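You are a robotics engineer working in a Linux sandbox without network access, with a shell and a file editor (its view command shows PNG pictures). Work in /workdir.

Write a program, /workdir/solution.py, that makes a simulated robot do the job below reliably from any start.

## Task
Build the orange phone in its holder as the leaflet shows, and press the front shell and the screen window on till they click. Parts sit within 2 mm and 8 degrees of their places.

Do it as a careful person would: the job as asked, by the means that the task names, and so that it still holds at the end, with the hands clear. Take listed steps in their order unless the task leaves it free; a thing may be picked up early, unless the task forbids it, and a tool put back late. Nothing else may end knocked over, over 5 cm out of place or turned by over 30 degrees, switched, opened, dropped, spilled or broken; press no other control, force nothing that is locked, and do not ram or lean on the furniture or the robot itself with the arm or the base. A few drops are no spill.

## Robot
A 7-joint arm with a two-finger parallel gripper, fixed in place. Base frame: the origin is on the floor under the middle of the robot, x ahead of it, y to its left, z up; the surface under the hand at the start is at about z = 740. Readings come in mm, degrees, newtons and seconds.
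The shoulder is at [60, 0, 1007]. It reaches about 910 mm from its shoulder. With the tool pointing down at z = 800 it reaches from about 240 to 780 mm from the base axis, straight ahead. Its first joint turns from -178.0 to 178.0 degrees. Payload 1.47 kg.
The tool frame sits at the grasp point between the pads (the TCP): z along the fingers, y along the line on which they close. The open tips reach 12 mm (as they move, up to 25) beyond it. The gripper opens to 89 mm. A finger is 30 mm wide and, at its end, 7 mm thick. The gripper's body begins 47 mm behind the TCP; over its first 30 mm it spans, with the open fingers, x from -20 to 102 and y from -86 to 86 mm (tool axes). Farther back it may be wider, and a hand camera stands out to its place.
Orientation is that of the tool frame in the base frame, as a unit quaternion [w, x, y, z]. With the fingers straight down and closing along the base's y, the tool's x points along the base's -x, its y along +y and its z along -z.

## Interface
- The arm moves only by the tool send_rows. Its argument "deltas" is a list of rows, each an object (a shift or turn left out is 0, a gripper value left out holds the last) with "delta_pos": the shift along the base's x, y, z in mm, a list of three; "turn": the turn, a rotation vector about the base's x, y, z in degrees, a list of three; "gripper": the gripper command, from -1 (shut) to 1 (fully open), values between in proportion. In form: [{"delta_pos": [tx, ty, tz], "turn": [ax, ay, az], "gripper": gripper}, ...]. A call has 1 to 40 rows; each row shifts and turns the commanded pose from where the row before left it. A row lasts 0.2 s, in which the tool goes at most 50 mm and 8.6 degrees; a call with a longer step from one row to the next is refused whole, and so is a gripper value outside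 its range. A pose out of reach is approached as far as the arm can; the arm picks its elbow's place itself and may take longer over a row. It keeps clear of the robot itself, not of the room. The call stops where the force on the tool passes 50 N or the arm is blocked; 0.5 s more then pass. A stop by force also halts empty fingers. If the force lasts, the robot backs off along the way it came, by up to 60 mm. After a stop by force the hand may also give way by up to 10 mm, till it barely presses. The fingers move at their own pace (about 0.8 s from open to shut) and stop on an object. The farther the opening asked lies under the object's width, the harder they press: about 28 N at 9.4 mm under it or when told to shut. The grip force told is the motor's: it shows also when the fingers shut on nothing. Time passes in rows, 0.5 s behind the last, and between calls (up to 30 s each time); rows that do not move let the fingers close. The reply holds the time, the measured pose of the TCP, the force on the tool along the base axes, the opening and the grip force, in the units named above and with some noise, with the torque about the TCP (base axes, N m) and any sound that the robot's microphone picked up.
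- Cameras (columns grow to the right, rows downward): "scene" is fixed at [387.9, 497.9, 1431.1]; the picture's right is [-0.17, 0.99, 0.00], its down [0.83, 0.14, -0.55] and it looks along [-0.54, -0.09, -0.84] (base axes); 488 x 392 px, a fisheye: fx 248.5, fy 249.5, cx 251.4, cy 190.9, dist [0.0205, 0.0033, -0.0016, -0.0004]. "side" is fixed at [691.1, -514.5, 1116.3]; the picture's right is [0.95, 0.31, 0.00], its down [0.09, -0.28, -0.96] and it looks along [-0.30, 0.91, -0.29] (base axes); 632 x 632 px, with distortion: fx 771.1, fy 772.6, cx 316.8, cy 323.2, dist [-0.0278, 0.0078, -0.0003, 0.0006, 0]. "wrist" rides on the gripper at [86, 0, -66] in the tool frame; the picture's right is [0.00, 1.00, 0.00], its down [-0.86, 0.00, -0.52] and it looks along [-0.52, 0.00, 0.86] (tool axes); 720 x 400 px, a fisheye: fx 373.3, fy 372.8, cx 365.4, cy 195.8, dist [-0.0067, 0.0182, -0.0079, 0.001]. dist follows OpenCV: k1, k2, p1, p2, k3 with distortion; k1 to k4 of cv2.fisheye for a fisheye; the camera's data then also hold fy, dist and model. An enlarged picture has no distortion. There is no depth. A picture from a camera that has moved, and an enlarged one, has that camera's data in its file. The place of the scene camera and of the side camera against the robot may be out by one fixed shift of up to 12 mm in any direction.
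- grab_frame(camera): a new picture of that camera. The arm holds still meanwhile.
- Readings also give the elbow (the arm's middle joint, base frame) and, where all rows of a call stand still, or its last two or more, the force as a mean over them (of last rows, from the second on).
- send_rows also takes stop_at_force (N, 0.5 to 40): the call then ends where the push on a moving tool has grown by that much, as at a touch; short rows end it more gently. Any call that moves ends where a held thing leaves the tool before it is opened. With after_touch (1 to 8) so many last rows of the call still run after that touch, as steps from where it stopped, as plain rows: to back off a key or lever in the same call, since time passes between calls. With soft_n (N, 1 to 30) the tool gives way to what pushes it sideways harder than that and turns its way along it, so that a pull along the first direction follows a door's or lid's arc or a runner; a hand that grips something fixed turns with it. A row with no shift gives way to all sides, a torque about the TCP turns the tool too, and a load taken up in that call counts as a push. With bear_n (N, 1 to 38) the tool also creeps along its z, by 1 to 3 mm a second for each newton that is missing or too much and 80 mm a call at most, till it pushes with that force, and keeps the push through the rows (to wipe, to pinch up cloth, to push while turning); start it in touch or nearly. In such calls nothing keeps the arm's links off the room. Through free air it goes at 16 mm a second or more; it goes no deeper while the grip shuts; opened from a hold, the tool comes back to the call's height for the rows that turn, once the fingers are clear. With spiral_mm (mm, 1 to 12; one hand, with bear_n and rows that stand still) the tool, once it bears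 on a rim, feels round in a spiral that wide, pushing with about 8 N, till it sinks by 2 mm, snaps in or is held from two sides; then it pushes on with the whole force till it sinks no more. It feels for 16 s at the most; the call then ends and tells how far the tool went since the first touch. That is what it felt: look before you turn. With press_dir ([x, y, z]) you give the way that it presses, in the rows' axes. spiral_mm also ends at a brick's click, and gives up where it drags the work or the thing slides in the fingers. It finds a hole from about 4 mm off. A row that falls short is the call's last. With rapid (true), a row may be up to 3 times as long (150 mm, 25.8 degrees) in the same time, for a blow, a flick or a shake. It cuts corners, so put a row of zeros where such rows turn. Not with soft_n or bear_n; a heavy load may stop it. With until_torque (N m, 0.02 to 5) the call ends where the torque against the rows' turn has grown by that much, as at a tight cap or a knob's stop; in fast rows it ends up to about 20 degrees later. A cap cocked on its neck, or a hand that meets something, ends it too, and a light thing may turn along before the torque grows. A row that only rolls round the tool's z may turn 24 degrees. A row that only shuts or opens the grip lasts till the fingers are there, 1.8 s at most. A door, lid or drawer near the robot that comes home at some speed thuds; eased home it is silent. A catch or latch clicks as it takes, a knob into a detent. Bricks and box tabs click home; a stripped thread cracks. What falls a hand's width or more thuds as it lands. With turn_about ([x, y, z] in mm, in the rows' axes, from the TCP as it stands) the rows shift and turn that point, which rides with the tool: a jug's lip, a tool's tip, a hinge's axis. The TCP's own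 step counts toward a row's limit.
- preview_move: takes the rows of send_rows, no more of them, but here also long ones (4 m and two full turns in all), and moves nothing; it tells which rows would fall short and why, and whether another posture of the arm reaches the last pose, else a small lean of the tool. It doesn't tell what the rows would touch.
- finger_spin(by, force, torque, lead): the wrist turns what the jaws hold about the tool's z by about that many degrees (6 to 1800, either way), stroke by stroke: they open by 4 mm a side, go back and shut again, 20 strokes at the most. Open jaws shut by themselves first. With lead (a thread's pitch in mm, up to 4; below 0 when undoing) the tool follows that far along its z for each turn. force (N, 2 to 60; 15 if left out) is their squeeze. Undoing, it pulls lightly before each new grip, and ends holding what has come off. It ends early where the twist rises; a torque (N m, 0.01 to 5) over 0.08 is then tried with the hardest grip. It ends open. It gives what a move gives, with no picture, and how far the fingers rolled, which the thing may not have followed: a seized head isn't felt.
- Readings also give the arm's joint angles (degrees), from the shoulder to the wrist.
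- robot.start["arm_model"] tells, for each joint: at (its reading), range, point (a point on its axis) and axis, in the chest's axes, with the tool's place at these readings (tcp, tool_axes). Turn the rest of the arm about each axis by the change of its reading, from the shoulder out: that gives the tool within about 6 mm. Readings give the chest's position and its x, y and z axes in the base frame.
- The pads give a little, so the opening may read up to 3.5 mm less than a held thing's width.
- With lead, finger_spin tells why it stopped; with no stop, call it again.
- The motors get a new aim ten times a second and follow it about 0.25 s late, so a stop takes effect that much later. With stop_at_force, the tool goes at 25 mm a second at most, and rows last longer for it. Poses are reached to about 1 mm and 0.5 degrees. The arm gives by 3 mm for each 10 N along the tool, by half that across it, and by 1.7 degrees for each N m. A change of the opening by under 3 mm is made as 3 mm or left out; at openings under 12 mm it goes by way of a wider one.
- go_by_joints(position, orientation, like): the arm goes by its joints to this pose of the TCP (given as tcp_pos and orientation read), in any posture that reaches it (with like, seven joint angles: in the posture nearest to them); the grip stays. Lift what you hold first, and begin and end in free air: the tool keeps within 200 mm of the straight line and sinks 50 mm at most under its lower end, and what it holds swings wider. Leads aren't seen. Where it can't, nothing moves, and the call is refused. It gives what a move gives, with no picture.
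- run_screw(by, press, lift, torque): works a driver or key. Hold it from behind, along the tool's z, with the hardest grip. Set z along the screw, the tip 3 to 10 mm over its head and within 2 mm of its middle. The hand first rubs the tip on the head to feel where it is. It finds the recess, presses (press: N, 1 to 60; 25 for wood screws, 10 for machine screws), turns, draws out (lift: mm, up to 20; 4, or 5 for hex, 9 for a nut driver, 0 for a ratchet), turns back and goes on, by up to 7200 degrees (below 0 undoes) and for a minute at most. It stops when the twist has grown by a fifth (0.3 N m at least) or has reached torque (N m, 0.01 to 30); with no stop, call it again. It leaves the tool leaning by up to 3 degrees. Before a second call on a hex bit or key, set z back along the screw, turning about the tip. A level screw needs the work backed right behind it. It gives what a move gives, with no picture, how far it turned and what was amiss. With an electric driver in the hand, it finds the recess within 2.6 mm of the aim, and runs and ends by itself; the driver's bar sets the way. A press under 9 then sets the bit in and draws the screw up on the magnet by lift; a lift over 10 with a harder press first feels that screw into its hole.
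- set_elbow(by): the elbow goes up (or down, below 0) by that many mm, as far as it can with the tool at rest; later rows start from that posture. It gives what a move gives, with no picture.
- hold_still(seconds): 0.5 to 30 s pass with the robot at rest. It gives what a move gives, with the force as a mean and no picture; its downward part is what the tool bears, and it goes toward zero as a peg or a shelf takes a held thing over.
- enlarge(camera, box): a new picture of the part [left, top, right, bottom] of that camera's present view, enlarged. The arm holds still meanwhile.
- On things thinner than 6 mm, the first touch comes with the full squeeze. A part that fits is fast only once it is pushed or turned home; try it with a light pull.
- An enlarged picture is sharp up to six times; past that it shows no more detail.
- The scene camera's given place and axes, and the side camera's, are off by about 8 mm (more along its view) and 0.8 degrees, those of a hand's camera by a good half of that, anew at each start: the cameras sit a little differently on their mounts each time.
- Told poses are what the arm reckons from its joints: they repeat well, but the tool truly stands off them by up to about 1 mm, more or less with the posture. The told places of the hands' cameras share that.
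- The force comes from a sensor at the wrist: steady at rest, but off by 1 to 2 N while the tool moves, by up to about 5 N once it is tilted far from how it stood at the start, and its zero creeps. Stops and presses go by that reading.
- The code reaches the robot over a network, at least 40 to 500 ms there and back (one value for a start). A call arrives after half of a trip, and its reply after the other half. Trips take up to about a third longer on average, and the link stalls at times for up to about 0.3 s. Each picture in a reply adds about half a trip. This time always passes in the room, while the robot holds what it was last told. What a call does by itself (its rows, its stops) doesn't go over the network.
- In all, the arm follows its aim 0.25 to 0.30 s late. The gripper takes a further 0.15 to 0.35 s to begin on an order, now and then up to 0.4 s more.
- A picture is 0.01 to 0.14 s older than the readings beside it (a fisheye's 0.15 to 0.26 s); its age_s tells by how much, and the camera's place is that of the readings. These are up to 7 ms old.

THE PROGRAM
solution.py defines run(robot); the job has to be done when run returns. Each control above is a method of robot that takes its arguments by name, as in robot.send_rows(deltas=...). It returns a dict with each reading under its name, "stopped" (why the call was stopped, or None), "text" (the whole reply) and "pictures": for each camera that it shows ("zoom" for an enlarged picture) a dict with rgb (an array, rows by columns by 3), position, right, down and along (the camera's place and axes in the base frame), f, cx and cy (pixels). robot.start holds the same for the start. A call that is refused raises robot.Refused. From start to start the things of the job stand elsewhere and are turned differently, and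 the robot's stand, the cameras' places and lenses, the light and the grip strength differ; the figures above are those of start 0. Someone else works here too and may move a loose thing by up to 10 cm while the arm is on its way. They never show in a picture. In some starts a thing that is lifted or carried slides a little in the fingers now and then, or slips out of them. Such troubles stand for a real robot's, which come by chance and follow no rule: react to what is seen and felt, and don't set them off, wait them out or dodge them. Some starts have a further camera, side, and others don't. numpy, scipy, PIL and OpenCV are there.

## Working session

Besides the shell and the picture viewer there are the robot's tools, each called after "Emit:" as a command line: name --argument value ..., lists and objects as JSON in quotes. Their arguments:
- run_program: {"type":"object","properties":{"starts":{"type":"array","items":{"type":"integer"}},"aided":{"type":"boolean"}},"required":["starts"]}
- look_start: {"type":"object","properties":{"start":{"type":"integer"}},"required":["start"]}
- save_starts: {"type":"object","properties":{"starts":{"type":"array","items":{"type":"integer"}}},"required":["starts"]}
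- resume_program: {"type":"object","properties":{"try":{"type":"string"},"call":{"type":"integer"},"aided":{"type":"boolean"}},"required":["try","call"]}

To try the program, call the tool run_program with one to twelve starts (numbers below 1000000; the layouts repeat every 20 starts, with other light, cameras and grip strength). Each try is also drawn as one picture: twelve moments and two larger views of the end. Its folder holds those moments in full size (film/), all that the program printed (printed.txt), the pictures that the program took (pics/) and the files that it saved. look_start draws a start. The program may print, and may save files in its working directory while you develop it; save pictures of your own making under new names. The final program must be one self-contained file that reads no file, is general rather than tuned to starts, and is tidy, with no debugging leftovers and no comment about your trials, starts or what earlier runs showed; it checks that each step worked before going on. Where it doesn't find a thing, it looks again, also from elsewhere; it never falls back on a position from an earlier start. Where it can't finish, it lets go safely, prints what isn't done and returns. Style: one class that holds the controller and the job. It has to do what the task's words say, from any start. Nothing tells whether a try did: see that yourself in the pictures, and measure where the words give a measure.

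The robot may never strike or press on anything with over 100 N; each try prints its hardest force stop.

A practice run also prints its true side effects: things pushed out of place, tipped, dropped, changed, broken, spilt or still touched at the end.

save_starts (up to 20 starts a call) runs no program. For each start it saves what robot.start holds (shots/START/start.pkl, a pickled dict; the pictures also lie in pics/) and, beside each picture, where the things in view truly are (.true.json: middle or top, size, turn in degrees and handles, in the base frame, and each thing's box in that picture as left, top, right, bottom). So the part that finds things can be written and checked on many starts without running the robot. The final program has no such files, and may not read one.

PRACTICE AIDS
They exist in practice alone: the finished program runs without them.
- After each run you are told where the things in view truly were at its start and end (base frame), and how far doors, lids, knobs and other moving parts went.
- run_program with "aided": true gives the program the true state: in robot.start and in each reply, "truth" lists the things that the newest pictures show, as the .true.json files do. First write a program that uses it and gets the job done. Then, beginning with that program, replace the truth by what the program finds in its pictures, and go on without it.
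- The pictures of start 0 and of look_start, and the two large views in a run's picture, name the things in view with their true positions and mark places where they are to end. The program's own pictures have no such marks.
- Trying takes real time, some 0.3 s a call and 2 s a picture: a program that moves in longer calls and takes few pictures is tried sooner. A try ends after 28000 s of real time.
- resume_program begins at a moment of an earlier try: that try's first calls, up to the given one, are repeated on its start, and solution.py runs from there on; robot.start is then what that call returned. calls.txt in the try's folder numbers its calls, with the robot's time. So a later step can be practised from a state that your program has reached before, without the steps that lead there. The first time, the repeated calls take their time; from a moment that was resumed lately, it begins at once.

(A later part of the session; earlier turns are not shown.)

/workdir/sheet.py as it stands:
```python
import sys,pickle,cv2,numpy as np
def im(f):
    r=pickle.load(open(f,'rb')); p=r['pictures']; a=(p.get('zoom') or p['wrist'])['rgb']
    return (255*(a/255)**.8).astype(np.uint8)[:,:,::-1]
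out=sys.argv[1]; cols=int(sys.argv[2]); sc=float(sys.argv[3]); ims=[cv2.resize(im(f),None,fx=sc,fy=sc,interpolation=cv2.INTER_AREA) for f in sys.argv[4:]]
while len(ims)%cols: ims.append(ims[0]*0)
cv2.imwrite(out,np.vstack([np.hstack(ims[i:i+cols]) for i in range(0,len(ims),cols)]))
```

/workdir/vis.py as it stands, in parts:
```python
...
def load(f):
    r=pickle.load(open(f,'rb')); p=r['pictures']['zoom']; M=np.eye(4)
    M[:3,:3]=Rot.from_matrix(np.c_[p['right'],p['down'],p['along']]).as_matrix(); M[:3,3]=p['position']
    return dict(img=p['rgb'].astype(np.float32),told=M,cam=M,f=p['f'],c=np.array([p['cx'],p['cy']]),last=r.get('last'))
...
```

View /workdir/v/g_board.png

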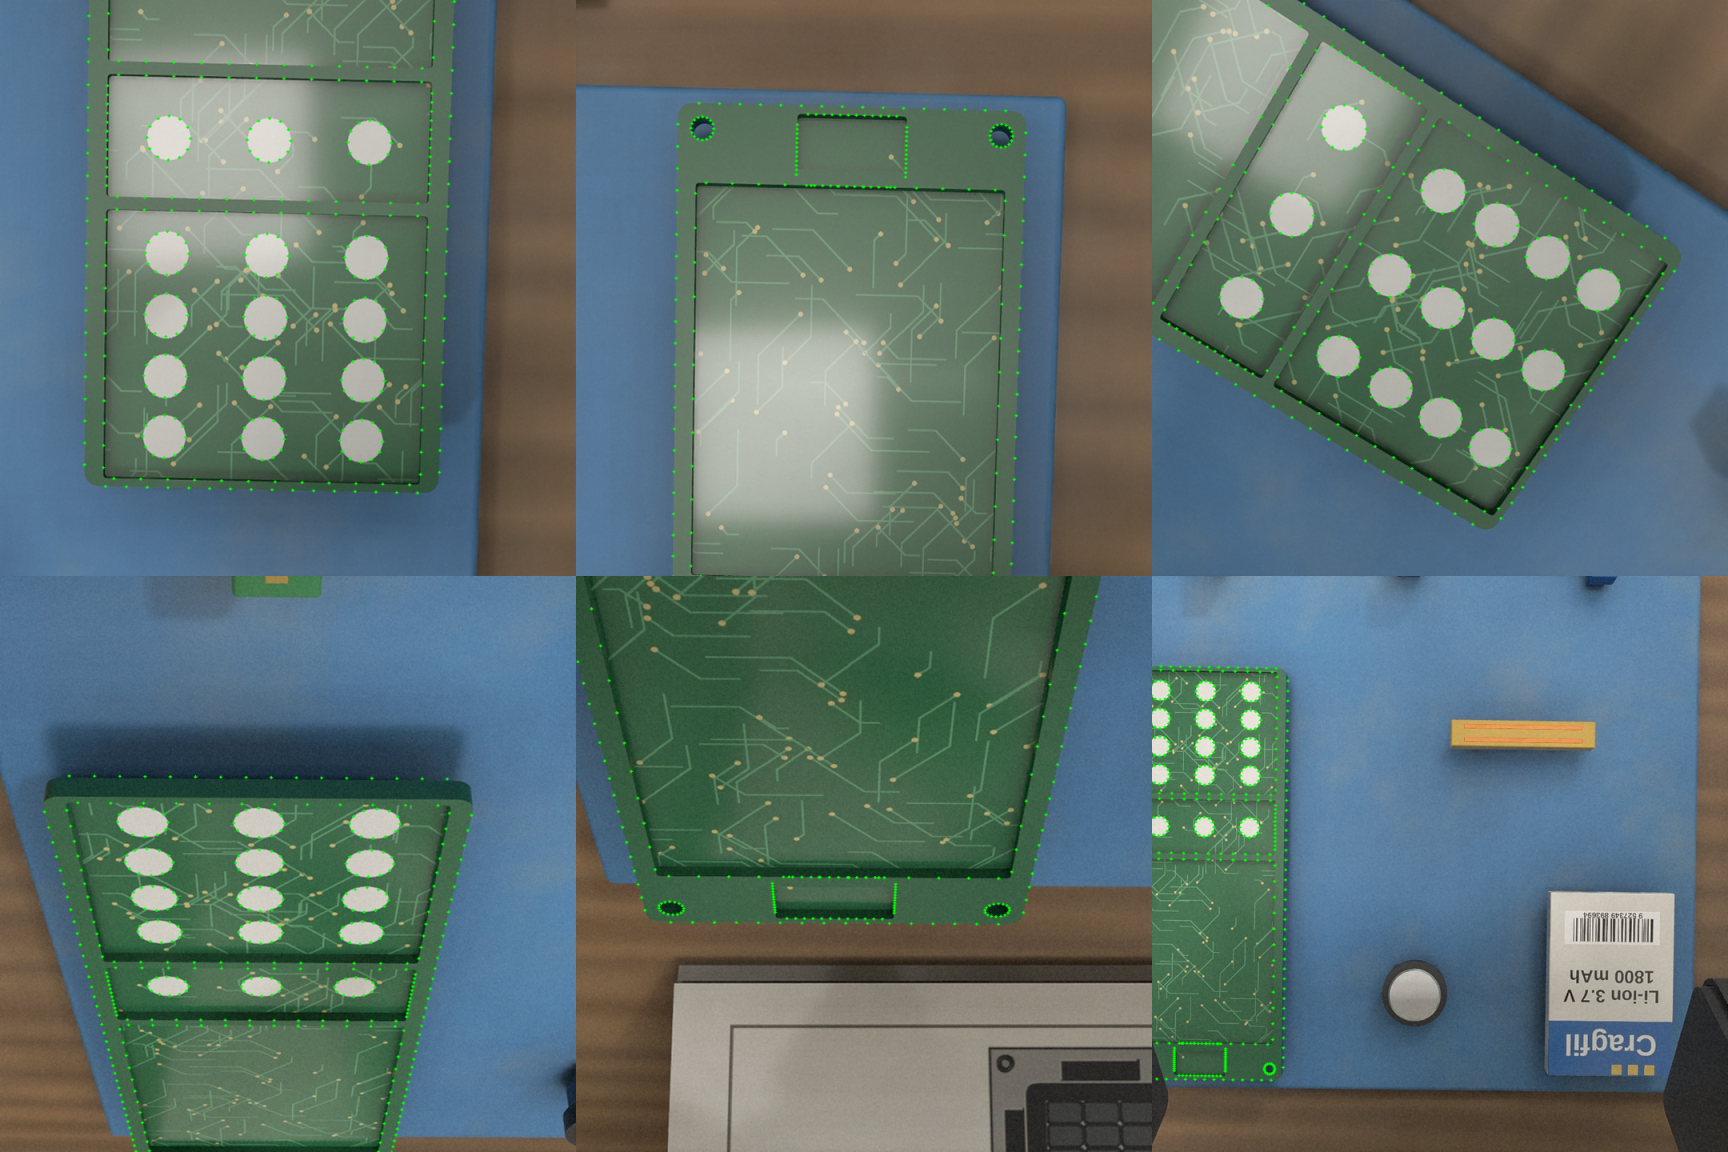

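View /workdir/v/g_shell.png

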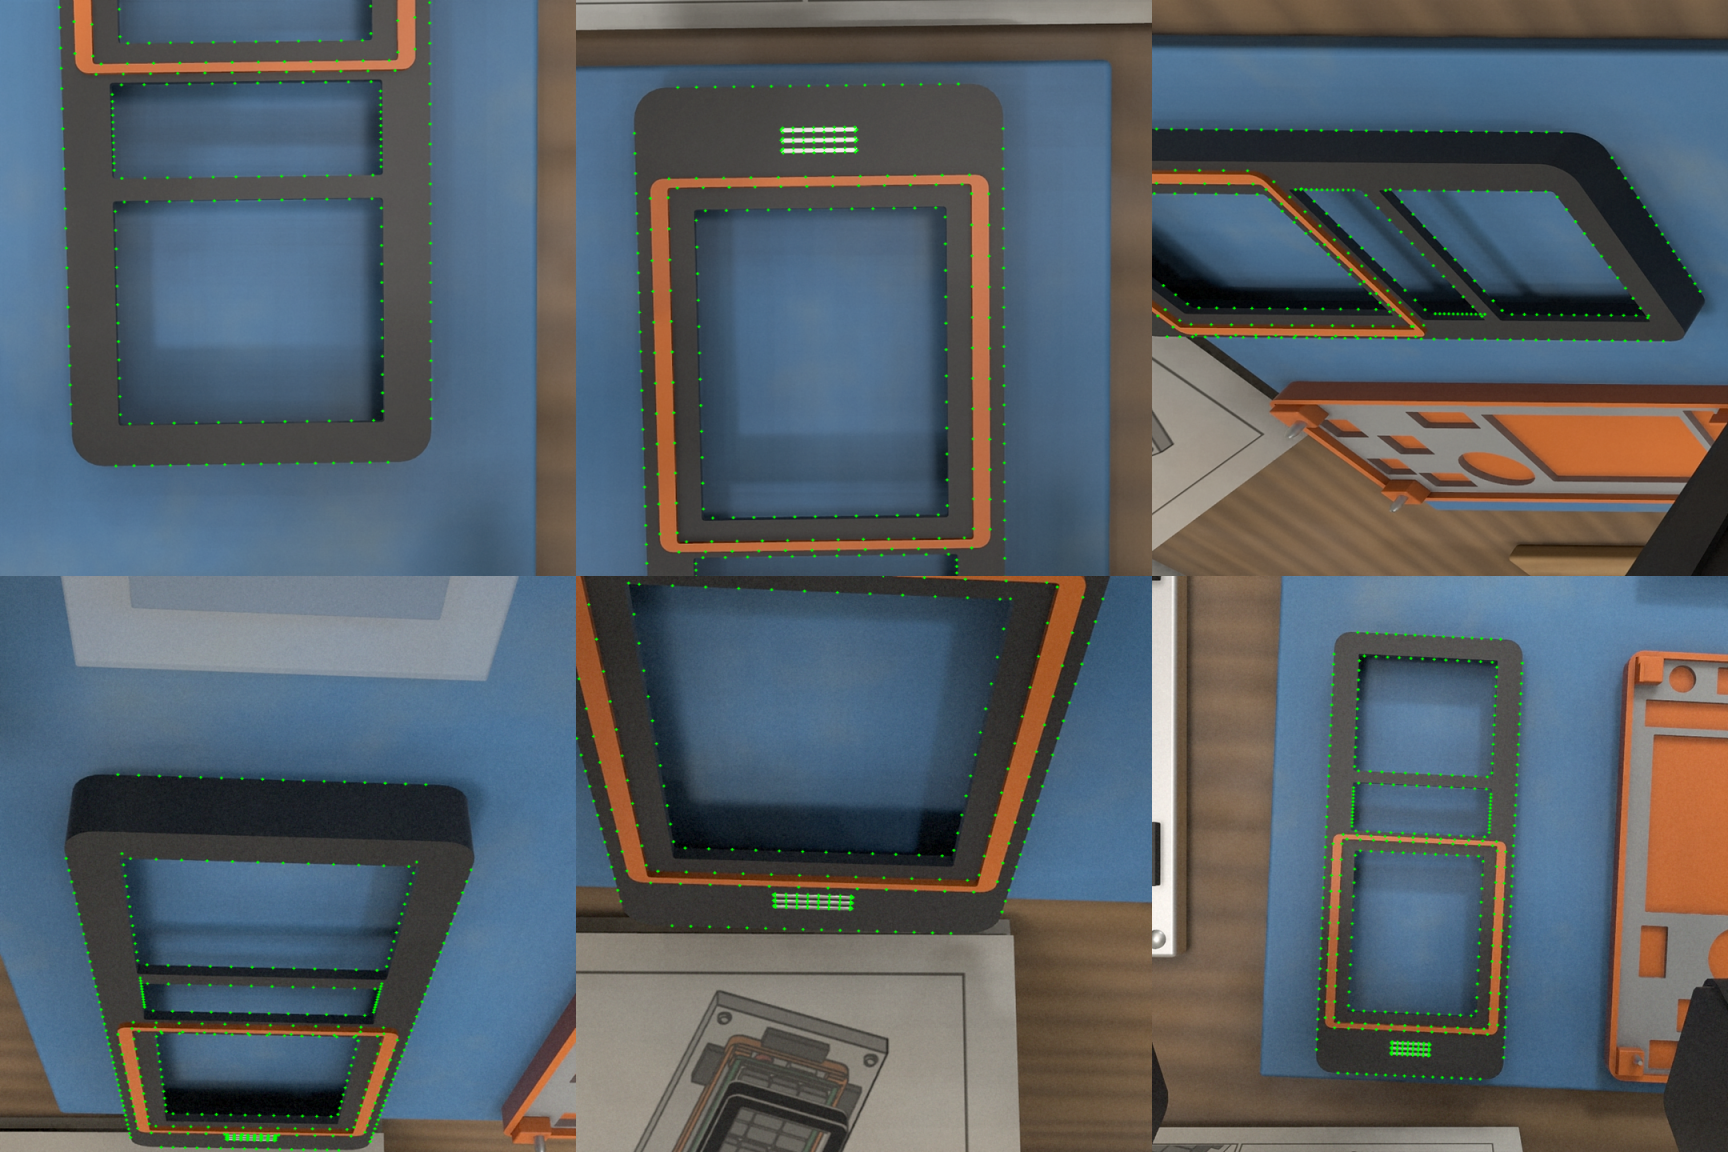

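```bash
cd /workdir; python sheet.py v/a.png 3 0.9 runs/007_start17/{hous1_a,hous2_a,hous1_b}.pkl runs/005_start5/{o_hous,o_hous2}.pkl runs/004_start5/zz_hous_0.pkl
```

```text
(no output)
```

View /workdir/v/a.png

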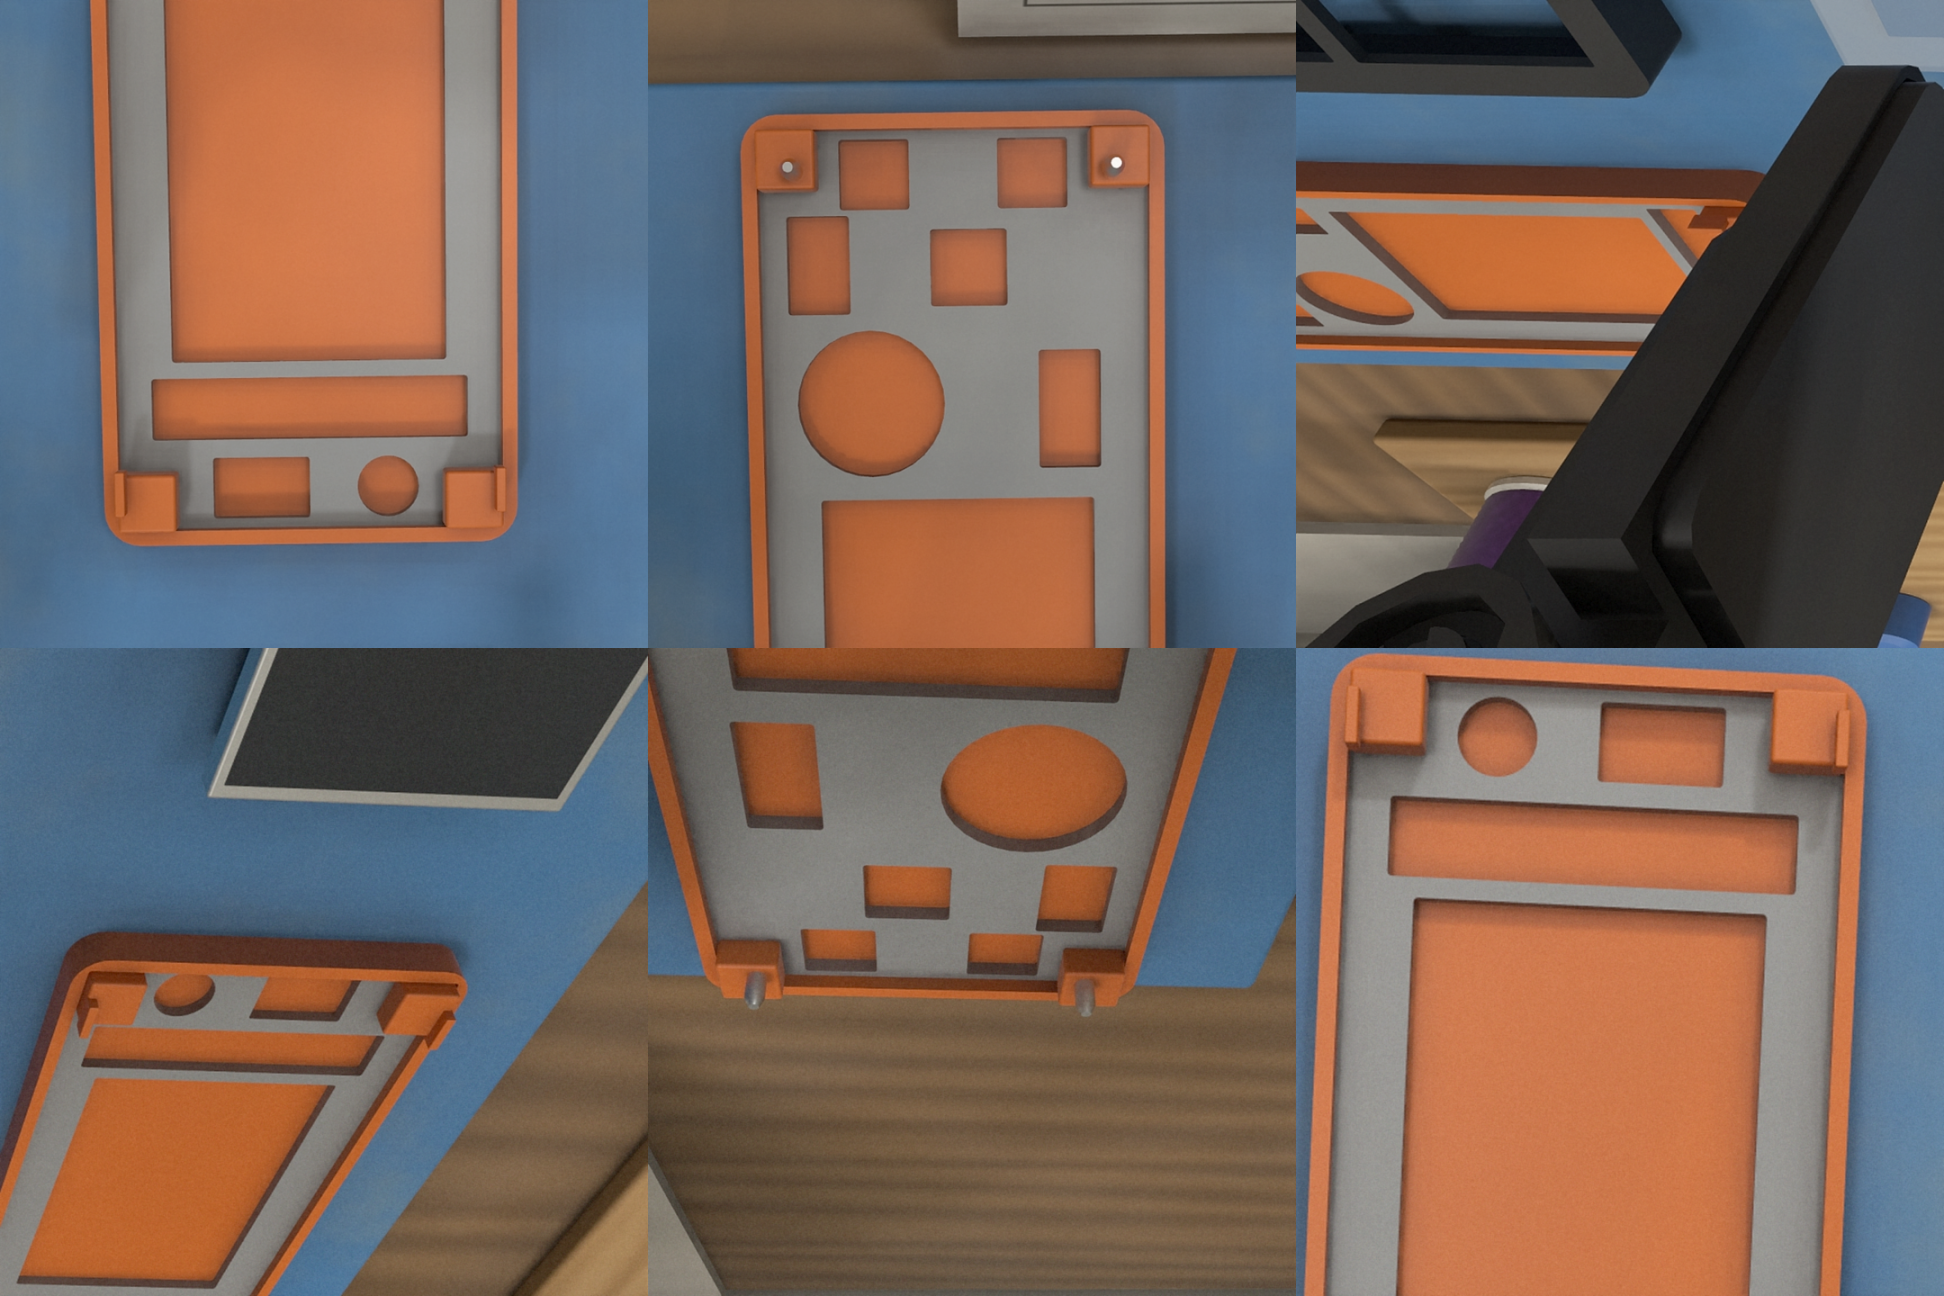

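```bash
cd /workdir; python - <<'E'
import pickle,pprint
s=pickle.load(open('shots/5/start.pkl','rb'))
pprint.pprint(s['arm_model'],width=200); print([k for k in s]); print({k:v for k,v in s['pictures']['wrist'].items() if k!='rgb'})
for i in range(20):
    s=pickle.load(open(f'shots/{i}/start.pkl','rb')); print(i,s['tcp_pos'],s['orientation'],s['joint angles'],s.get('chest position'),list(s['pictures']))
E
python -c "
import cv2
for n in ('all_wrist','all_scene'): print(cv2.imread(f'/workdir/v/{n}.png').shape)"
```

```text
{'at': [-91.01, -51.53, 45.8, 122.04, 34.42, 97.61, 126.81],
 'axis': [[0.0, 0.0, 1.0], [0.9998, -0.0176, 0.0], [0.0138, 0.7828, 0.6221], [0.7048, 0.4337, -0.5613], [0.5939, -0.7935, 0.1326], [0.8007, 0.5991, -0.0012], [-0.0008, -0.0009, -1.0]],
 'point': [[60.0, 0.0, 0.0], [60.0, 0.0, 0.0], [64.0, 229.4, 182.3], [101.3, 205.9, 210.9], [334.7, -32.8, 319.7], [334.7, -32.8, 319.7], [380.2, -93.7, 222.7]],
 'range': [[-175.0, 175.0], [-116.0, 118.0], [-175.0, 175.0], [-3.0, 181.0], [-175.0, 175.0], [-95.0, 178.0], [-175.0, 175.0]],
 'slides': [False, False, False, False, False, False, False],
 'tcp': [380.1, -93.8, 72.9],
 'tool_axes': [[-1.0, 0.0001, 0.0008], [0.0001, 1.0, -0.0009], [-0.0008, -0.0009, -1.0]]}
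['stopped', 'text', 'clock', 'tcp_pos', 'orientation', 'contact_force', 'torque', 'opening', 'grip_force', 'joint angles', 'elbow', 'chest position', 'chest axes', 'pictures', 'arm_model']
{'position': array([ 294.3,  -93.2, 1145.3]), 'right': array([ 6.e-04,  1.e+00, -1.e-03]), 'down': array([ 0.8565, -0.    ,  0.5162]), 'along': array([ 0.5162, -0.0011, -0.8565]), 'f': 373.3, 'cx': 365.4, 'cy': 195.8, 'fy': 372.8, 'dist': array([-0.0067,  0.0182, -0.0079,  0.001 ]), 'model': 'fisheye', 'age_s': 0.184}
0 [460.2, -48.3, 1002.7] [0.0, -0.001, 1.0, 0.0] [-94.2, -50.7, 63.9, 122.1, 44.1, 87.2, 135.4] [0.2, 0.1, 1007.0] ['scene', 'wrist', 'side']
1 [437.3, 306.2, 998.9] [0.0, 0.0, 1.0, 0.0] [34.6, 2.0, 4.5, 109.3, -0.2, 68.8, -140.7] [0.0, -0.1, 1007.0] ['scene', 'wrist', 'side']
2 [389.4, 250.2, 1066.7] [0.001, 0.001, 1.0, 0.0] [40.4, -12.8, -2.8, 114.0, -0.7, 78.7, -142.1] [-0.0, 0.1, 1007.0] ['scene', 'wrist', 'side']
3 [445.1, 127.3, 1021.0] [0.0, 0.0, 1.0, 0.0] [93.2, -34.5, -59.9, 120.9, -29.9, 79.6, -135.8] [-0.0, 0.0, 1007.1] ['scene', 'wrist', 'side']
4 [416.9, -201.3, 1061.6] [0.0, 0.0, 1.0, 0.0] [-43.1, -13.9, 12.0, 115.6, 2.9, 78.0, 148.0] [0.1, 0.1, 1006.9] ['scene', 'wrist', 'side']
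5 [380.3, -93.8, 1079.8] [0.0, 0.0, 1.0, -0.001] [-91.0, -51.5, 45.8, 122.0, 34.4, 97.6, 126.8] [-0.0, -0.0, 1007.0] ['scene', 'wrist', 'side']
6 [425.7, -38.4, 1032.1] [0.0, 0.001, 1.0, 0.001] [74.5, -51.8, -55.1, 124.3, -40.1, 91.3, -148.1] [0.0, -0.1, 1006.9] ['scene', 'wrist', 'side']
7 [454.2, 274.2, 1024.8] [0.0, -0.001, 1.0, 0.0] [34.2, 0.3, 0.6, 107.0, 0.0, 72.7, -145.3] [-0.1, -0.2, 1007.2] ['scene', 'wrist', 'side']
8 [407.6, 219.5, 1070.7] [0.001, 0.0, 1.0, 0.001] [59.5, -14.7, -23.7, 113.8, -6.0, 79.6, -142.4] [-0.1, -0.1, 1006.9] ['scene', 'wrist', 'side']
9 [131.5, 408.8, 1015.4] [0.0, 0.0, 1.0, 0.0] [79.9, -12.1, 0.1, 121.7, 0.0, 70.3, -100.0] [0.1, 0.0, 1007.0] ['scene', 'wrist', 'side']
10 [129.7, 371.4, 1019.0] [0.0, 0.0, 1.0, 0.0] [79.5, -19.4, -0.1, 127.8, 0.0, 71.5, -100.6] [0.1, -0.0, 1007.1] ['scene', 'wrist', 'side']
11 [443.7, 131.6, 985.2] [0.0, 0.001, 1.0, 0.0] [94.7, -34.7, -63.3, 125.6, -31.9, 74.4, -134.1] [0.2, -0.0, 1007.1] ['scene', 'wrist', 'side']
12 [121.6, 450.9, 990.1] [0.0, 0.001, 1.0, 0.0] [78.7, -3.6, 3.4, 117.1, 0.2, 66.5, -97.9] [0.0, -0.0, 1006.9] ['scene', 'wrist', 'side']
13 [448.3, 87.8, 984.8] [0.001, 0.001, 1.0, 0.0] [90.6, -40.2, -63.1, 126.6, -36.2, 77.2, -136.4] [-0.1, -0.1, 1006.9] ['scene', 'wrist', 'side']
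14 [368.6, 132.1, 1075.2] [0.0, 0.0, 1.0, -0.001] [67.8, -34.6, -32.3, 124.6, -17.8, 85.9, -138.3] [-0.1, 0.0, 1007.1] ['scene', 'wrist', 'side']
15 [372.4, 128.3, 1086.4] [0.0, 0.001, 1.0, 0.0] [68.8, -34.5, -33.2, 122.3, -18.1, 87.8, -138.6] [0.1, 0.1, 1007.0] ['scene', 'wrist', 'side']
16 [252.3, 408.1, 981.5] [-0.001, 0.0, 1.0, 0.0] [64.7, -4.0, 0.0, 119.0, 0.1, 65.1, -115.3] [-0.0, 0.0, 1007.1] ['scene', 'wrist', 'side']
17 [386.2, 358.2, 995.2] [0.0, 0.0, 1.0, 0.0] [45.4, 1.9, 2.3, 110.1, -0.1, 68.1, -132.3] [0.1, -0.0, 1007.0] ['scene', 'wrist', 'side']
18 [236.0, 289.8, 1081.1] [0.001, 0.001, 1.0, -0.001] [57.7, -27.0, 0.8, 123.8, 0.3, 83.2, -121.5] [0.1, -0.3, 1006.9] ['scene', 'wrist', 'side']
19 [293.8, 417.7, 1061.5] [0.0, 0.0, 1.0, 0.0] [60.5, -0.2, 0.2, 101.7, 0.0, 78.5, -119.2] [-0.1, 0.1, 1007.0] ['scene', 'wrist', 'side']
(1250, 1800, 3)
(1500, 1600, 3)
```

View /workdir/v/all_wrist.png

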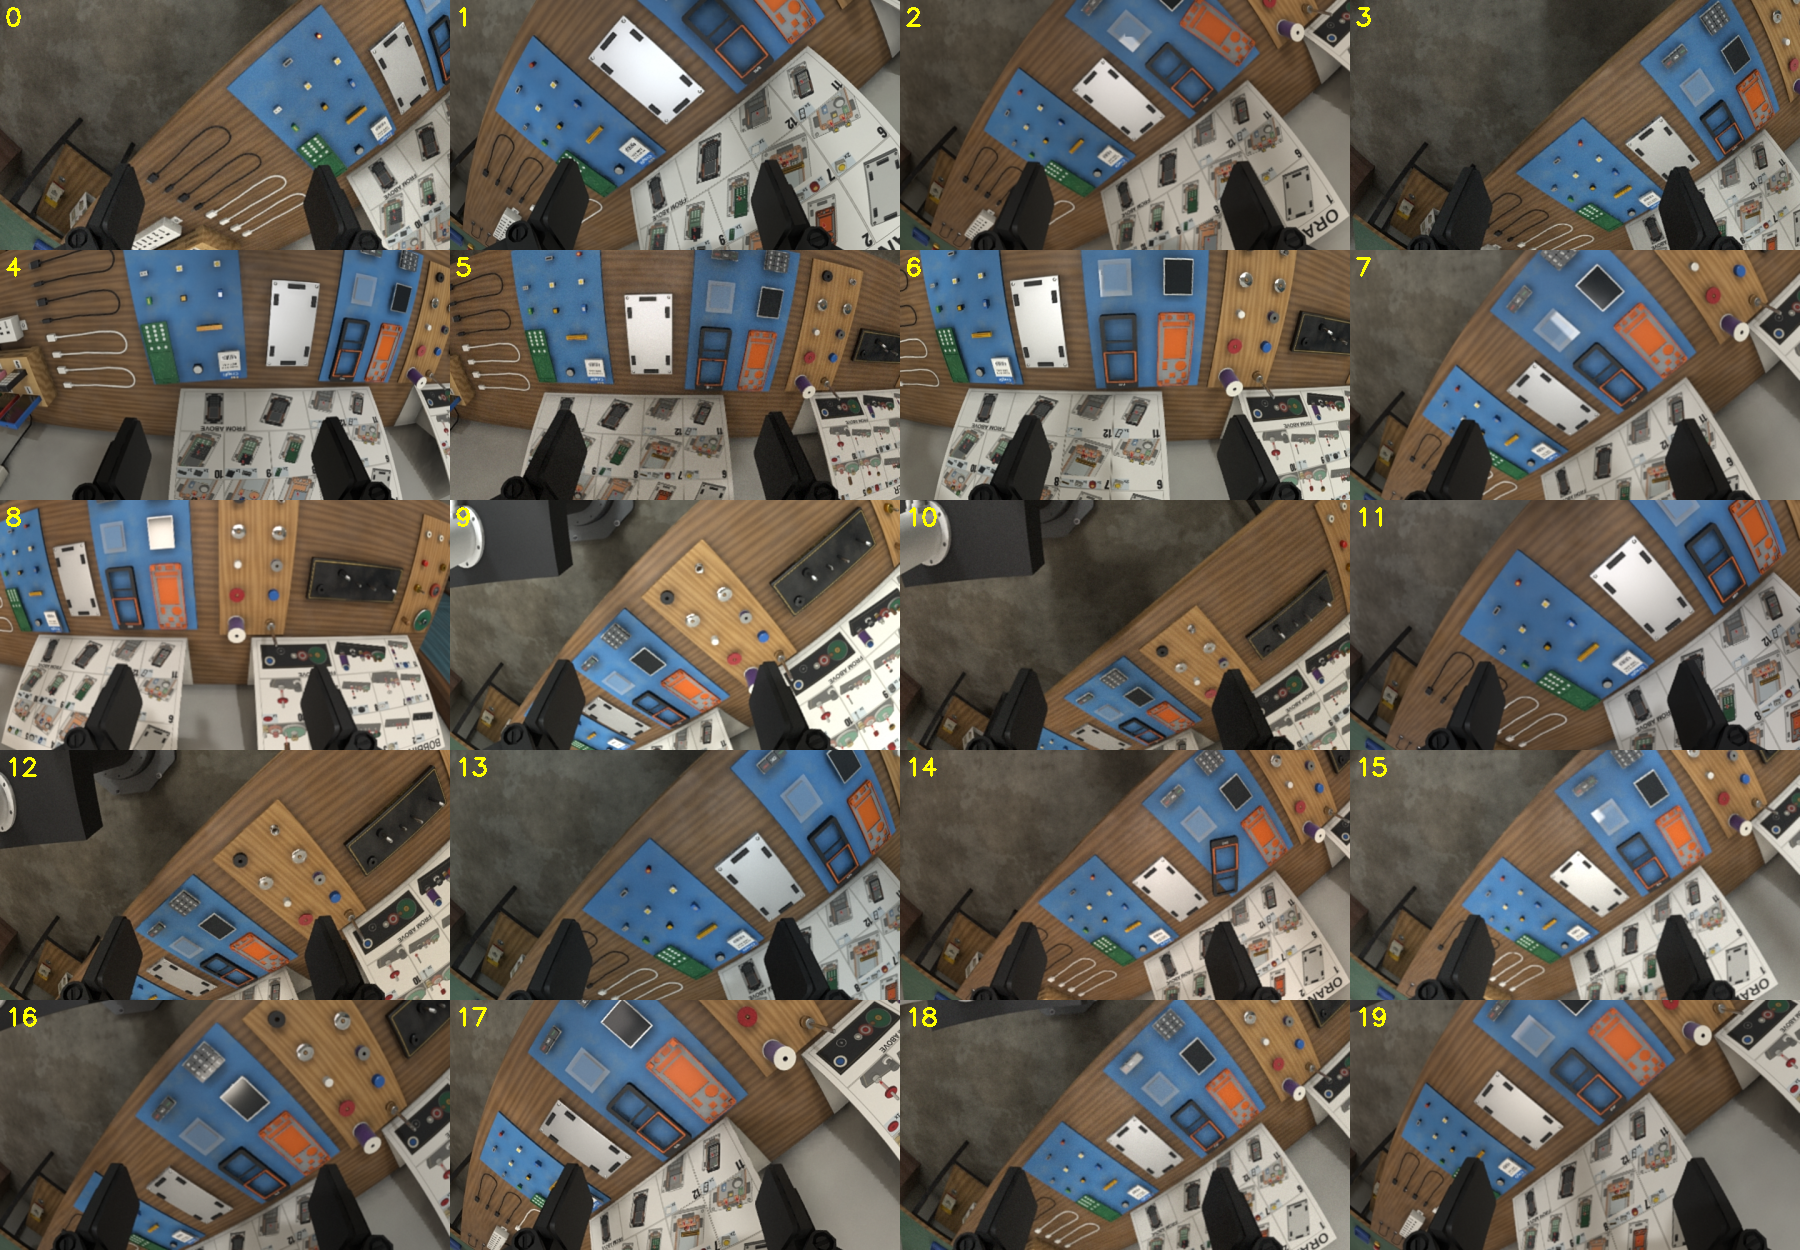

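View /workdir/v/all_scene.png

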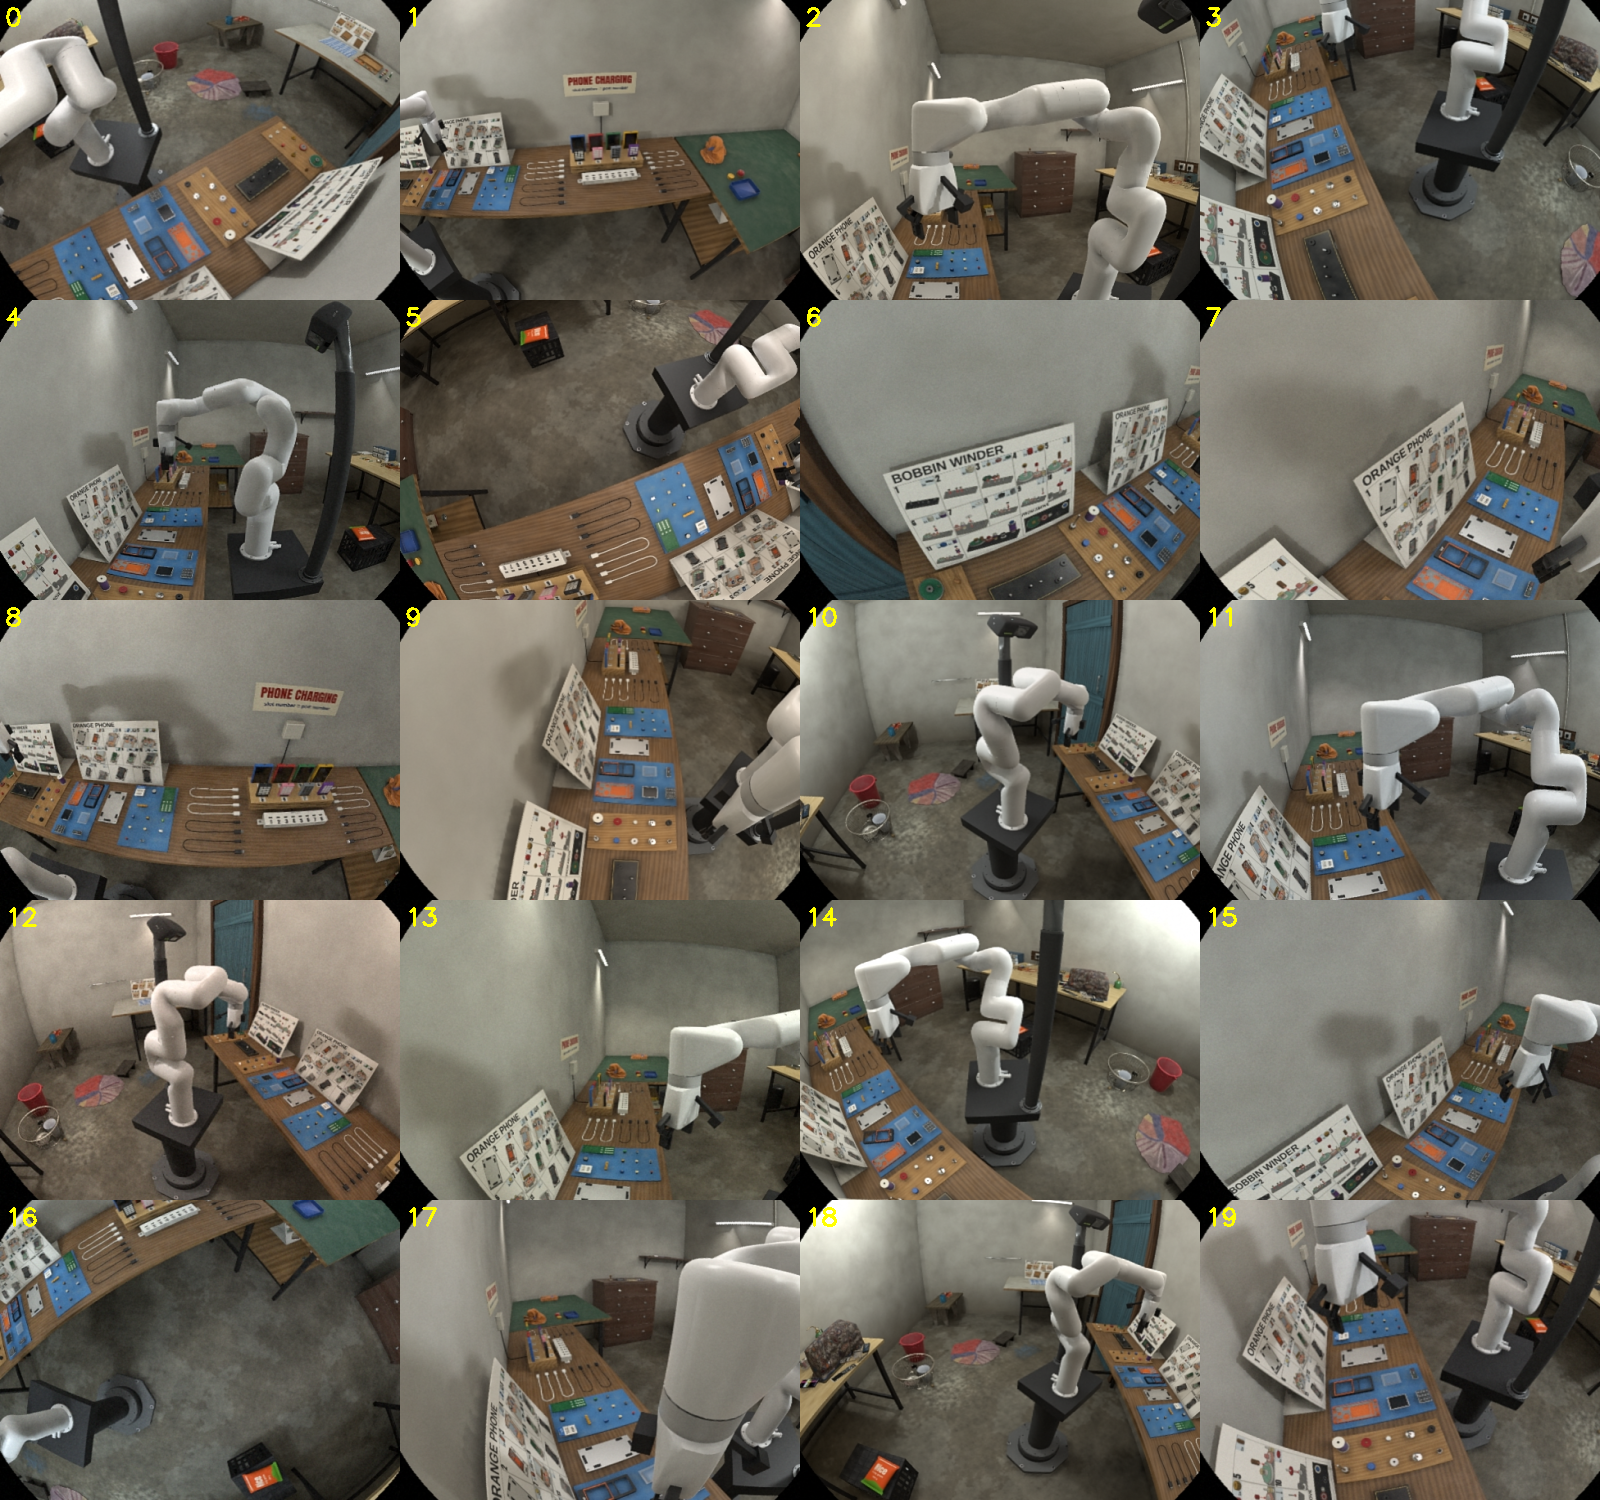

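```bash
cd /workdir; diff lib_explore.py runs/008_start17/solution.py | sed 's/^> //' | head -60; grep -v '^ *$' runs/008_start17/printed.txt | head -70 | cut -c1-170; echo; diff lib_explore.py runs/009_start17/solution.py | sed 's/^> //' | head -60; head -90 runs/009_start17/printed.txt | cut -c1-170
```

```text
45a46,65
def gj(x,p,R,like):
    q=Rot.from_matrix(R).as_quat()
    r=x.r.go_by_joints(position=[float(v) for v in p],orientation=[q[3],q[0],q[1],q[2]],like=like); x.p=np.array(p,float); x.R=R; return r
def rep(x,tag,r):
    e=np.degrees(Rot.from_matrix(q2R(r['orientation'])@x.R.T).as_rotvec())
    print(tag,(np.array(r['tcp_pos'])-x.p).round(1),e.round(1),r['joint angles'],r['clock'])
def run(robot):
    x=X(robot); H=np.array([529,192,750.])
    for tilt in (0,25):
        R=att(44,tilt); P=H+[0,0,70]
        r=gj(x,P,R,[20,15,0,120,0,45,-24]); rep(x,'gj',r)
        for up in (1.2,2.4,8):
            for i in range(4):
                r=robot.send_rows(deltas=[{'delta_pos':[0,0,up]}]); rep(x,f'up{up}',r) if i==0 else None
                r=robot.send_rows(deltas=[{'delta_pos':[0,0,-up]}]); rep(x,f'dn{up}',r)
        r=robot.send_rows(deltas=[{}]*5); rep(x,'still',r)
        for i in range(8):
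            x.p=x.p+[.3,0,0]; r=robot.send_rows(deltas=[{'delta_pos':[.3,0,0]}]); rep(x,'x.3',r)
        for i in range(4):
            r=gj(x,x.p+[0,.3,0],R,r['joint angles']); rep(x,'gj.3',r)
gj [-0.2 -0.4  0. ] [ 0.1 -0.1  0. ] [22.2, 18.4, 0.0, 119.4, 0.2, 42.0, -21.9] 3.0
up1.2 [ 0.3 -0.2  1.2] [ 0.1 -0.1  0. ] [22.2, 18.4, 0.0, 119.2, 0.2, 42.4, -21.9] 3.9
dn1.2 [ 0.2 -0.4  0.1] [ 0.1 -0.1  0. ] [22.2, 18.5, 0.0, 119.2, 0.2, 42.2, -21.9] 4.8
dn1.2 [ 0.2 -0.2  0.1] [ 0.1 -0.1  0. ] [22.2, 18.5, 0.0, 119.2, 0.2, 42.3, -21.9] 6.5
dn1.2 [ 0.2 -0.6  0.4] [ 0.1 -0.1  0. ] [22.2, 18.5, 0.0, 119.2, 0.2, 42.3, -21.9] 8.2
dn1.2 [ 0.5 -0.4  0.2] [ 0.1 -0.1  0. ] [22.2, 18.5, 0.0, 119.2, 0.2, 42.3, -21.9] 9.9
up2.4 [ 0.4 -0.3  2.4] [ 0.1 -0.1  0. ] [22.2, 18.3, 0.0, 119.1, 0.2, 42.5, -21.9] 10.8
dn2.4 [ 0.3 -0.3  0.3] [ 0.1 -0.1  0. ] [22.2, 18.5, 0.0, 119.1, 0.2, 42.3, -21.9] 11.7
dn2.4 [ 0.6 -0.1  0.7] [ 0.1 -0.1  0. ] [22.2, 18.5, 0.0, 119.1, 0.2, 42.3, -21.9] 13.4
dn2.4 [ 0.4 -0.3  0.6] [ 0.1 -0.1  0. ] [22.1, 18.5, 0.0, 119.1, 0.2, 42.3, -21.9] 15.2
dn2.4 [ 0.5 -0.3  0.5] [ 0.1 -0.1  0. ] [22.1, 18.5, 0.1, 119.1, 0.2, 42.3, -21.9] 16.9
up8 [ 0.  -0.5  8.1] [ 0.1 -0.1  0. ] [22.1, 17.6, 0.1, 119.0, 0.1, 43.3, -21.9] 17.7
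dn8 [-0.1 -0.4  0.1] [ 0.1 -0.1  0. ] [22.1, 18.5, 0.1, 119.3, 0.1, 42.2, -21.9] 18.6
dn8 [ 0.4 -0.2  0.6] [ 0.1 -0.1  0. ] [22.0, 18.5, 0.2, 119.2, 0.1, 42.3, -21.9] 20.3
dn8 [ 0.5 -0.4 -0.1] [ 0.1 -0.1  0. ] [22.0, 18.6, 0.2, 119.1, 0.1, 42.2, -21.9] 22.1
dn8 [ 0.2 -0.5  0.2] [ 0.1 -0.1  0. ] [21.9, 18.5, 0.3, 119.2, 0.1, 42.2, -21.8] 23.8
still [ 0.3 -0.4  0.1] [ 0.1 -0.1  0. ] [21.9, 18.5, 0.3, 119.2, 0.1, 42.2, -21.8] 25.5
x.3 [ 0.  -0.4  0.1] [ 0.1 -0.1  0. ] [21.9, 18.5, 0.3, 119.2, 0.1, 42.2, -21.8] 26.3
x.3 [-0.4 -0.4  0.1] [ 0.1 -0.1  0. ] [21.9, 18.5, 0.3, 119.2, 0.1, 42.2, -21.8] 27.2
x.3 [0.2 0.2 0.2] [ 0.1 -0.1  0. ] [21.9, 18.7, 0.3, 119.0, 0.1, 42.3, -21.8] 28.1
x.3 [-0.1  0.1  0.1] [ 0.1 -0.1  0. ] [21.9, 18.7, 0.3, 119.0, 0.1, 42.3, -21.8] 29.0
x.3 [-0.4  0.1  0.1] [ 0.1 -0.1  0. ] [21.9, 18.7, 0.3, 119.0, 0.1, 42.3, -21.8] 29.8
x.3 [-0.7  0.1  0.1] [ 0.1 -0.1  0. ] [21.9, 18.7, 0.3, 119.0, 0.1, 42.3, -21.8] 30.7
x.3 [-0.1  0.5  0. ] [ 0.1 -0.1  0. ] [21.9, 18.9, 0.3, 118.7, 0.0, 42.4, -21.8] 31.6
x.3 [-0.4  0.5  0. ] [ 0.1 -0.1  0. ] [21.9, 18.9, 0.3, 118.7, 0.0, 42.4, -21.8] 32.4
gj.3 [-0.4  0.2  0. ] [ 0.1 -0.1  0. ] [21.9, 18.9, 0.3, 118.7, 0.0, 42.4, -21.8] 33.3
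gj.3 [-0.4 -0.1  0. ] [ 0.1 -0.1  0. ] [21.9, 18.9, 0.3, 118.7, 0.0, 42.4, -21.8] 34.2
gj.3 [-0.4 -0.4  0. ] [ 0.1 -0.1  0. ] [21.9, 18.9, 0.3, 118.7, 0.0, 42.4, -21.8] 35.0
gj.3 [-0.4 -0.6  0.1] [ 0.1 -0.1  0. ] [21.9, 18.9, 0.3, 118.7, 0.0, 42.4, -21.8] 35.9
gj [-0.1 -0.5 -0.1] [0.2 0.  0.1] [5.9, 12.5, 17.9, 137.8, 37.4, 8.7, -57.5] 37.5
up1.2 [-0.2 -0.4  0.7] [0.2 0.1 0.1] [6.1, 12.3, 17.7, 137.8, 37.1, 9.0, -57.2] 38.3
dn1.2 [-0.2 -0.3 -0.6] [0.2 0.1 0.1] [6.0, 12.5, 17.8, 137.7, 37.3, 8.8, -57.4] 39.2
dn1.2 [-0.2 -0.4  0.6] [0.2 0.1 0.1] [6.0, 12.4, 17.7, 137.8, 37.1, 9.0, -57.2] 41.0
dn1.2 [-0.1 -0.3  0.5] [0.2 0.1 0.1] [6.0, 12.4, 17.7, 137.8, 37.1, 9.0, -57.2] 42.7
dn1.2 [-0.1 -0.3  0.6] [0.2 0.1 0.1] [6.0, 12.3, 17.7, 137.8, 37.1, 9.0, -57.2] 44.4
up2.4 [-0.2 -0.5  2.8] [0.1 0.1 0.2] [6.2, 12.0, 17.5, 137.8, 36.8, 9.3, -56.8] 45.3
dn2.4 [-0.1 -0.3  0.5] [0.2 0.1 0.1] [6.0, 12.4, 17.7, 137.8, 37.1, 8.9, -57.2] 46.1
dn2.4 [-0.2 -0.2  0.3] [0.2 0.1 0.1] [6.0, 12.4, 17.8, 137.8, 37.1, 8.9, -57.2] 47.9
dn2.4 [0.6 0.  0.3] [0.2 0.1 0.1] [6.0, 12.5, 17.7, 137.6, 37.0, 8.9, -57.1] 49.6
dn2.4 [0.5 0.  0.2] [0.2 0.1 0.1] [6.0, 12.5, 17.7, 137.6, 37.0, 8.9, -57.1] 51.3
up8 [ 0.3 -0.3  8.1] [0.2 0.1 0.1] [6.5, 11.1, 16.9, 137.8, 35.7, 10.2, -55.6] 52.2
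dn8 [-0.6 -0.1 -0.4] [0.2 0.1 0.1] [5.9, 12.5, 17.9, 137.8, 37.3, 8.8, -57.3] 53.1
dn8 [ 0.   0.3 -0.5] [0.2 0.1 0.1] [5.9, 12.6, 17.9, 137.7, 37.2, 8.8, -57.2] 54.8
dn8 [0.  0.4 0.5] [0.2 0.1 0.1] [5.9, 12.4, 17.9, 137.7, 37.1, 8.9, -57.1] 56.5
dn8 [0.  0.2 0.5] [0.2 0.1 0.1] [5.9, 12.4, 17.9, 137.7, 37.0, 8.9, -57.0] 58.3
still [ 0.1  0.3 -0.5] [0.2 0.1 0.1] [5.9, 12.6, 17.9, 137.7, 37.1, 8.8, -57.1] 59.9
x.3 [-0.2  0.3 -0.5] [0.2 0.1 0.1] [5.9, 12.6, 17.9, 137.7, 37.1, 8.8, -57.1] 60.8
x.3 [-0.5  0.3 -0.5] [0.2 0.1 0.1] [5.9, 12.6, 17.9, 137.7, 37.1, 8.8, -57.1] 61.7
x.3 [ 0.5 -0.5 -0.4] [0.2 0.1 0.1] [5.8, 12.7, 17.8, 137.5, 36.9, 8.9, -57.1] 62.5
x.3 [ 0.  -0.5 -0.4] [0.2 0.1 0.1] [5.8, 12.7, 17.8, 137.5, 36.9, 8.9, -57.1] 63.4
x.3 [-0.3 -0.4 -0.4] [0.2 0.1 0.1] [5.8, 12.7, 17.8, 137.5, 36.9, 8.9, -57.1] 64.2
x.3 [ 0.7  0.3 -0.4] [0.1 0.1 0.2] [5.9, 12.8, 17.7, 137.3, 36.7, 8.9, -57.0] 65.1
x.3 [ 0.2  0.3 -0.6] [0.2 0.1 0.1] [5.9, 12.9, 17.7, 137.3, 36.7, 8.9, -57.0] 66.0
x.3 [ 0.   0.3 -0.5] [0.2 0.1 0.1] [5.9, 12.8, 17.7, 137.3, 36.7, 8.9, -57.0] 66.8
gj.3 [ 0.   0.  -0.5] [0.2 0.1 0.1] [5.9, 12.9, 17.7, 137.3, 36.7, 8.9, -57.0] 67.7
gj.3 [ 0.  -0.3 -0.5] [0.2 0.1 0.1] [5.9, 12.9, 17.7, 137.3, 36.7, 8.9, -57.0] 68.6
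gj.3 [ 0.5  0.2 -0.4] [0.1 0.1 0.2] [6.2, 13.0, 17.6, 137.1, 36.4, 8.9, -56.6] 69.4
gj.3 [ 0.3 -0.  -0.5] [0.2 0.1 0.1] [6.2, 13.0, 17.6, 137.2, 36.5, 8.9, -56.6] 70.3

45a46,65
def gj(x,p,R,like):
    q=Rot.from_matrix(R).as_quat()
    r=x.r.go_by_joints(position=[float(v) for v in p],orientation=[q[3],q[0],q[1],q[2]],like=like); x.p=np.array(p,float); x.R=R; return r
def run(robot):
    x=X(robot); log=[]
    def mv(tag,rows,**k):
        r=robot.send_rows(deltas=rows,**k)
        for w in rows: x.p=x.p+w.get('delta_pos',[0,0,0])
        log.append((tag,x.p.copy(),r['tcp_pos'],r['joint angles'],r['orientation'],r['clock']))
    D=lambda *d:{'delta_pos':list(d)}
    gj(x,[520,0,830],att(0,0),[0,15,0,120,0,45,0])
    for i in range(4): mv('still',[{}]*2)
    for ax in range(3):
        for s in (1,-1):
            for i in range(16): mv(f'ramp{ax}',[D(*(np.eye(3)[ax]*.25*s))])
    for i in range(14): mv('updn',[D(0,0,5),D(0,0,-5)])
    for i in range(14): mv('diag',[D(4,4,5),D(-4,-4,-5)])
    for i in range(14): mv('roll',[{'turn':[0,0,2]},{'turn':[0,0,-2]}])
    for i in range(14): mv('rollx',[{'turn':[0,0,2],'delta_pos':[0,.15,0]},{'turn':[0,0,-2]}])
    pickle.dump(log,open('log.pkl','wb'))
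```

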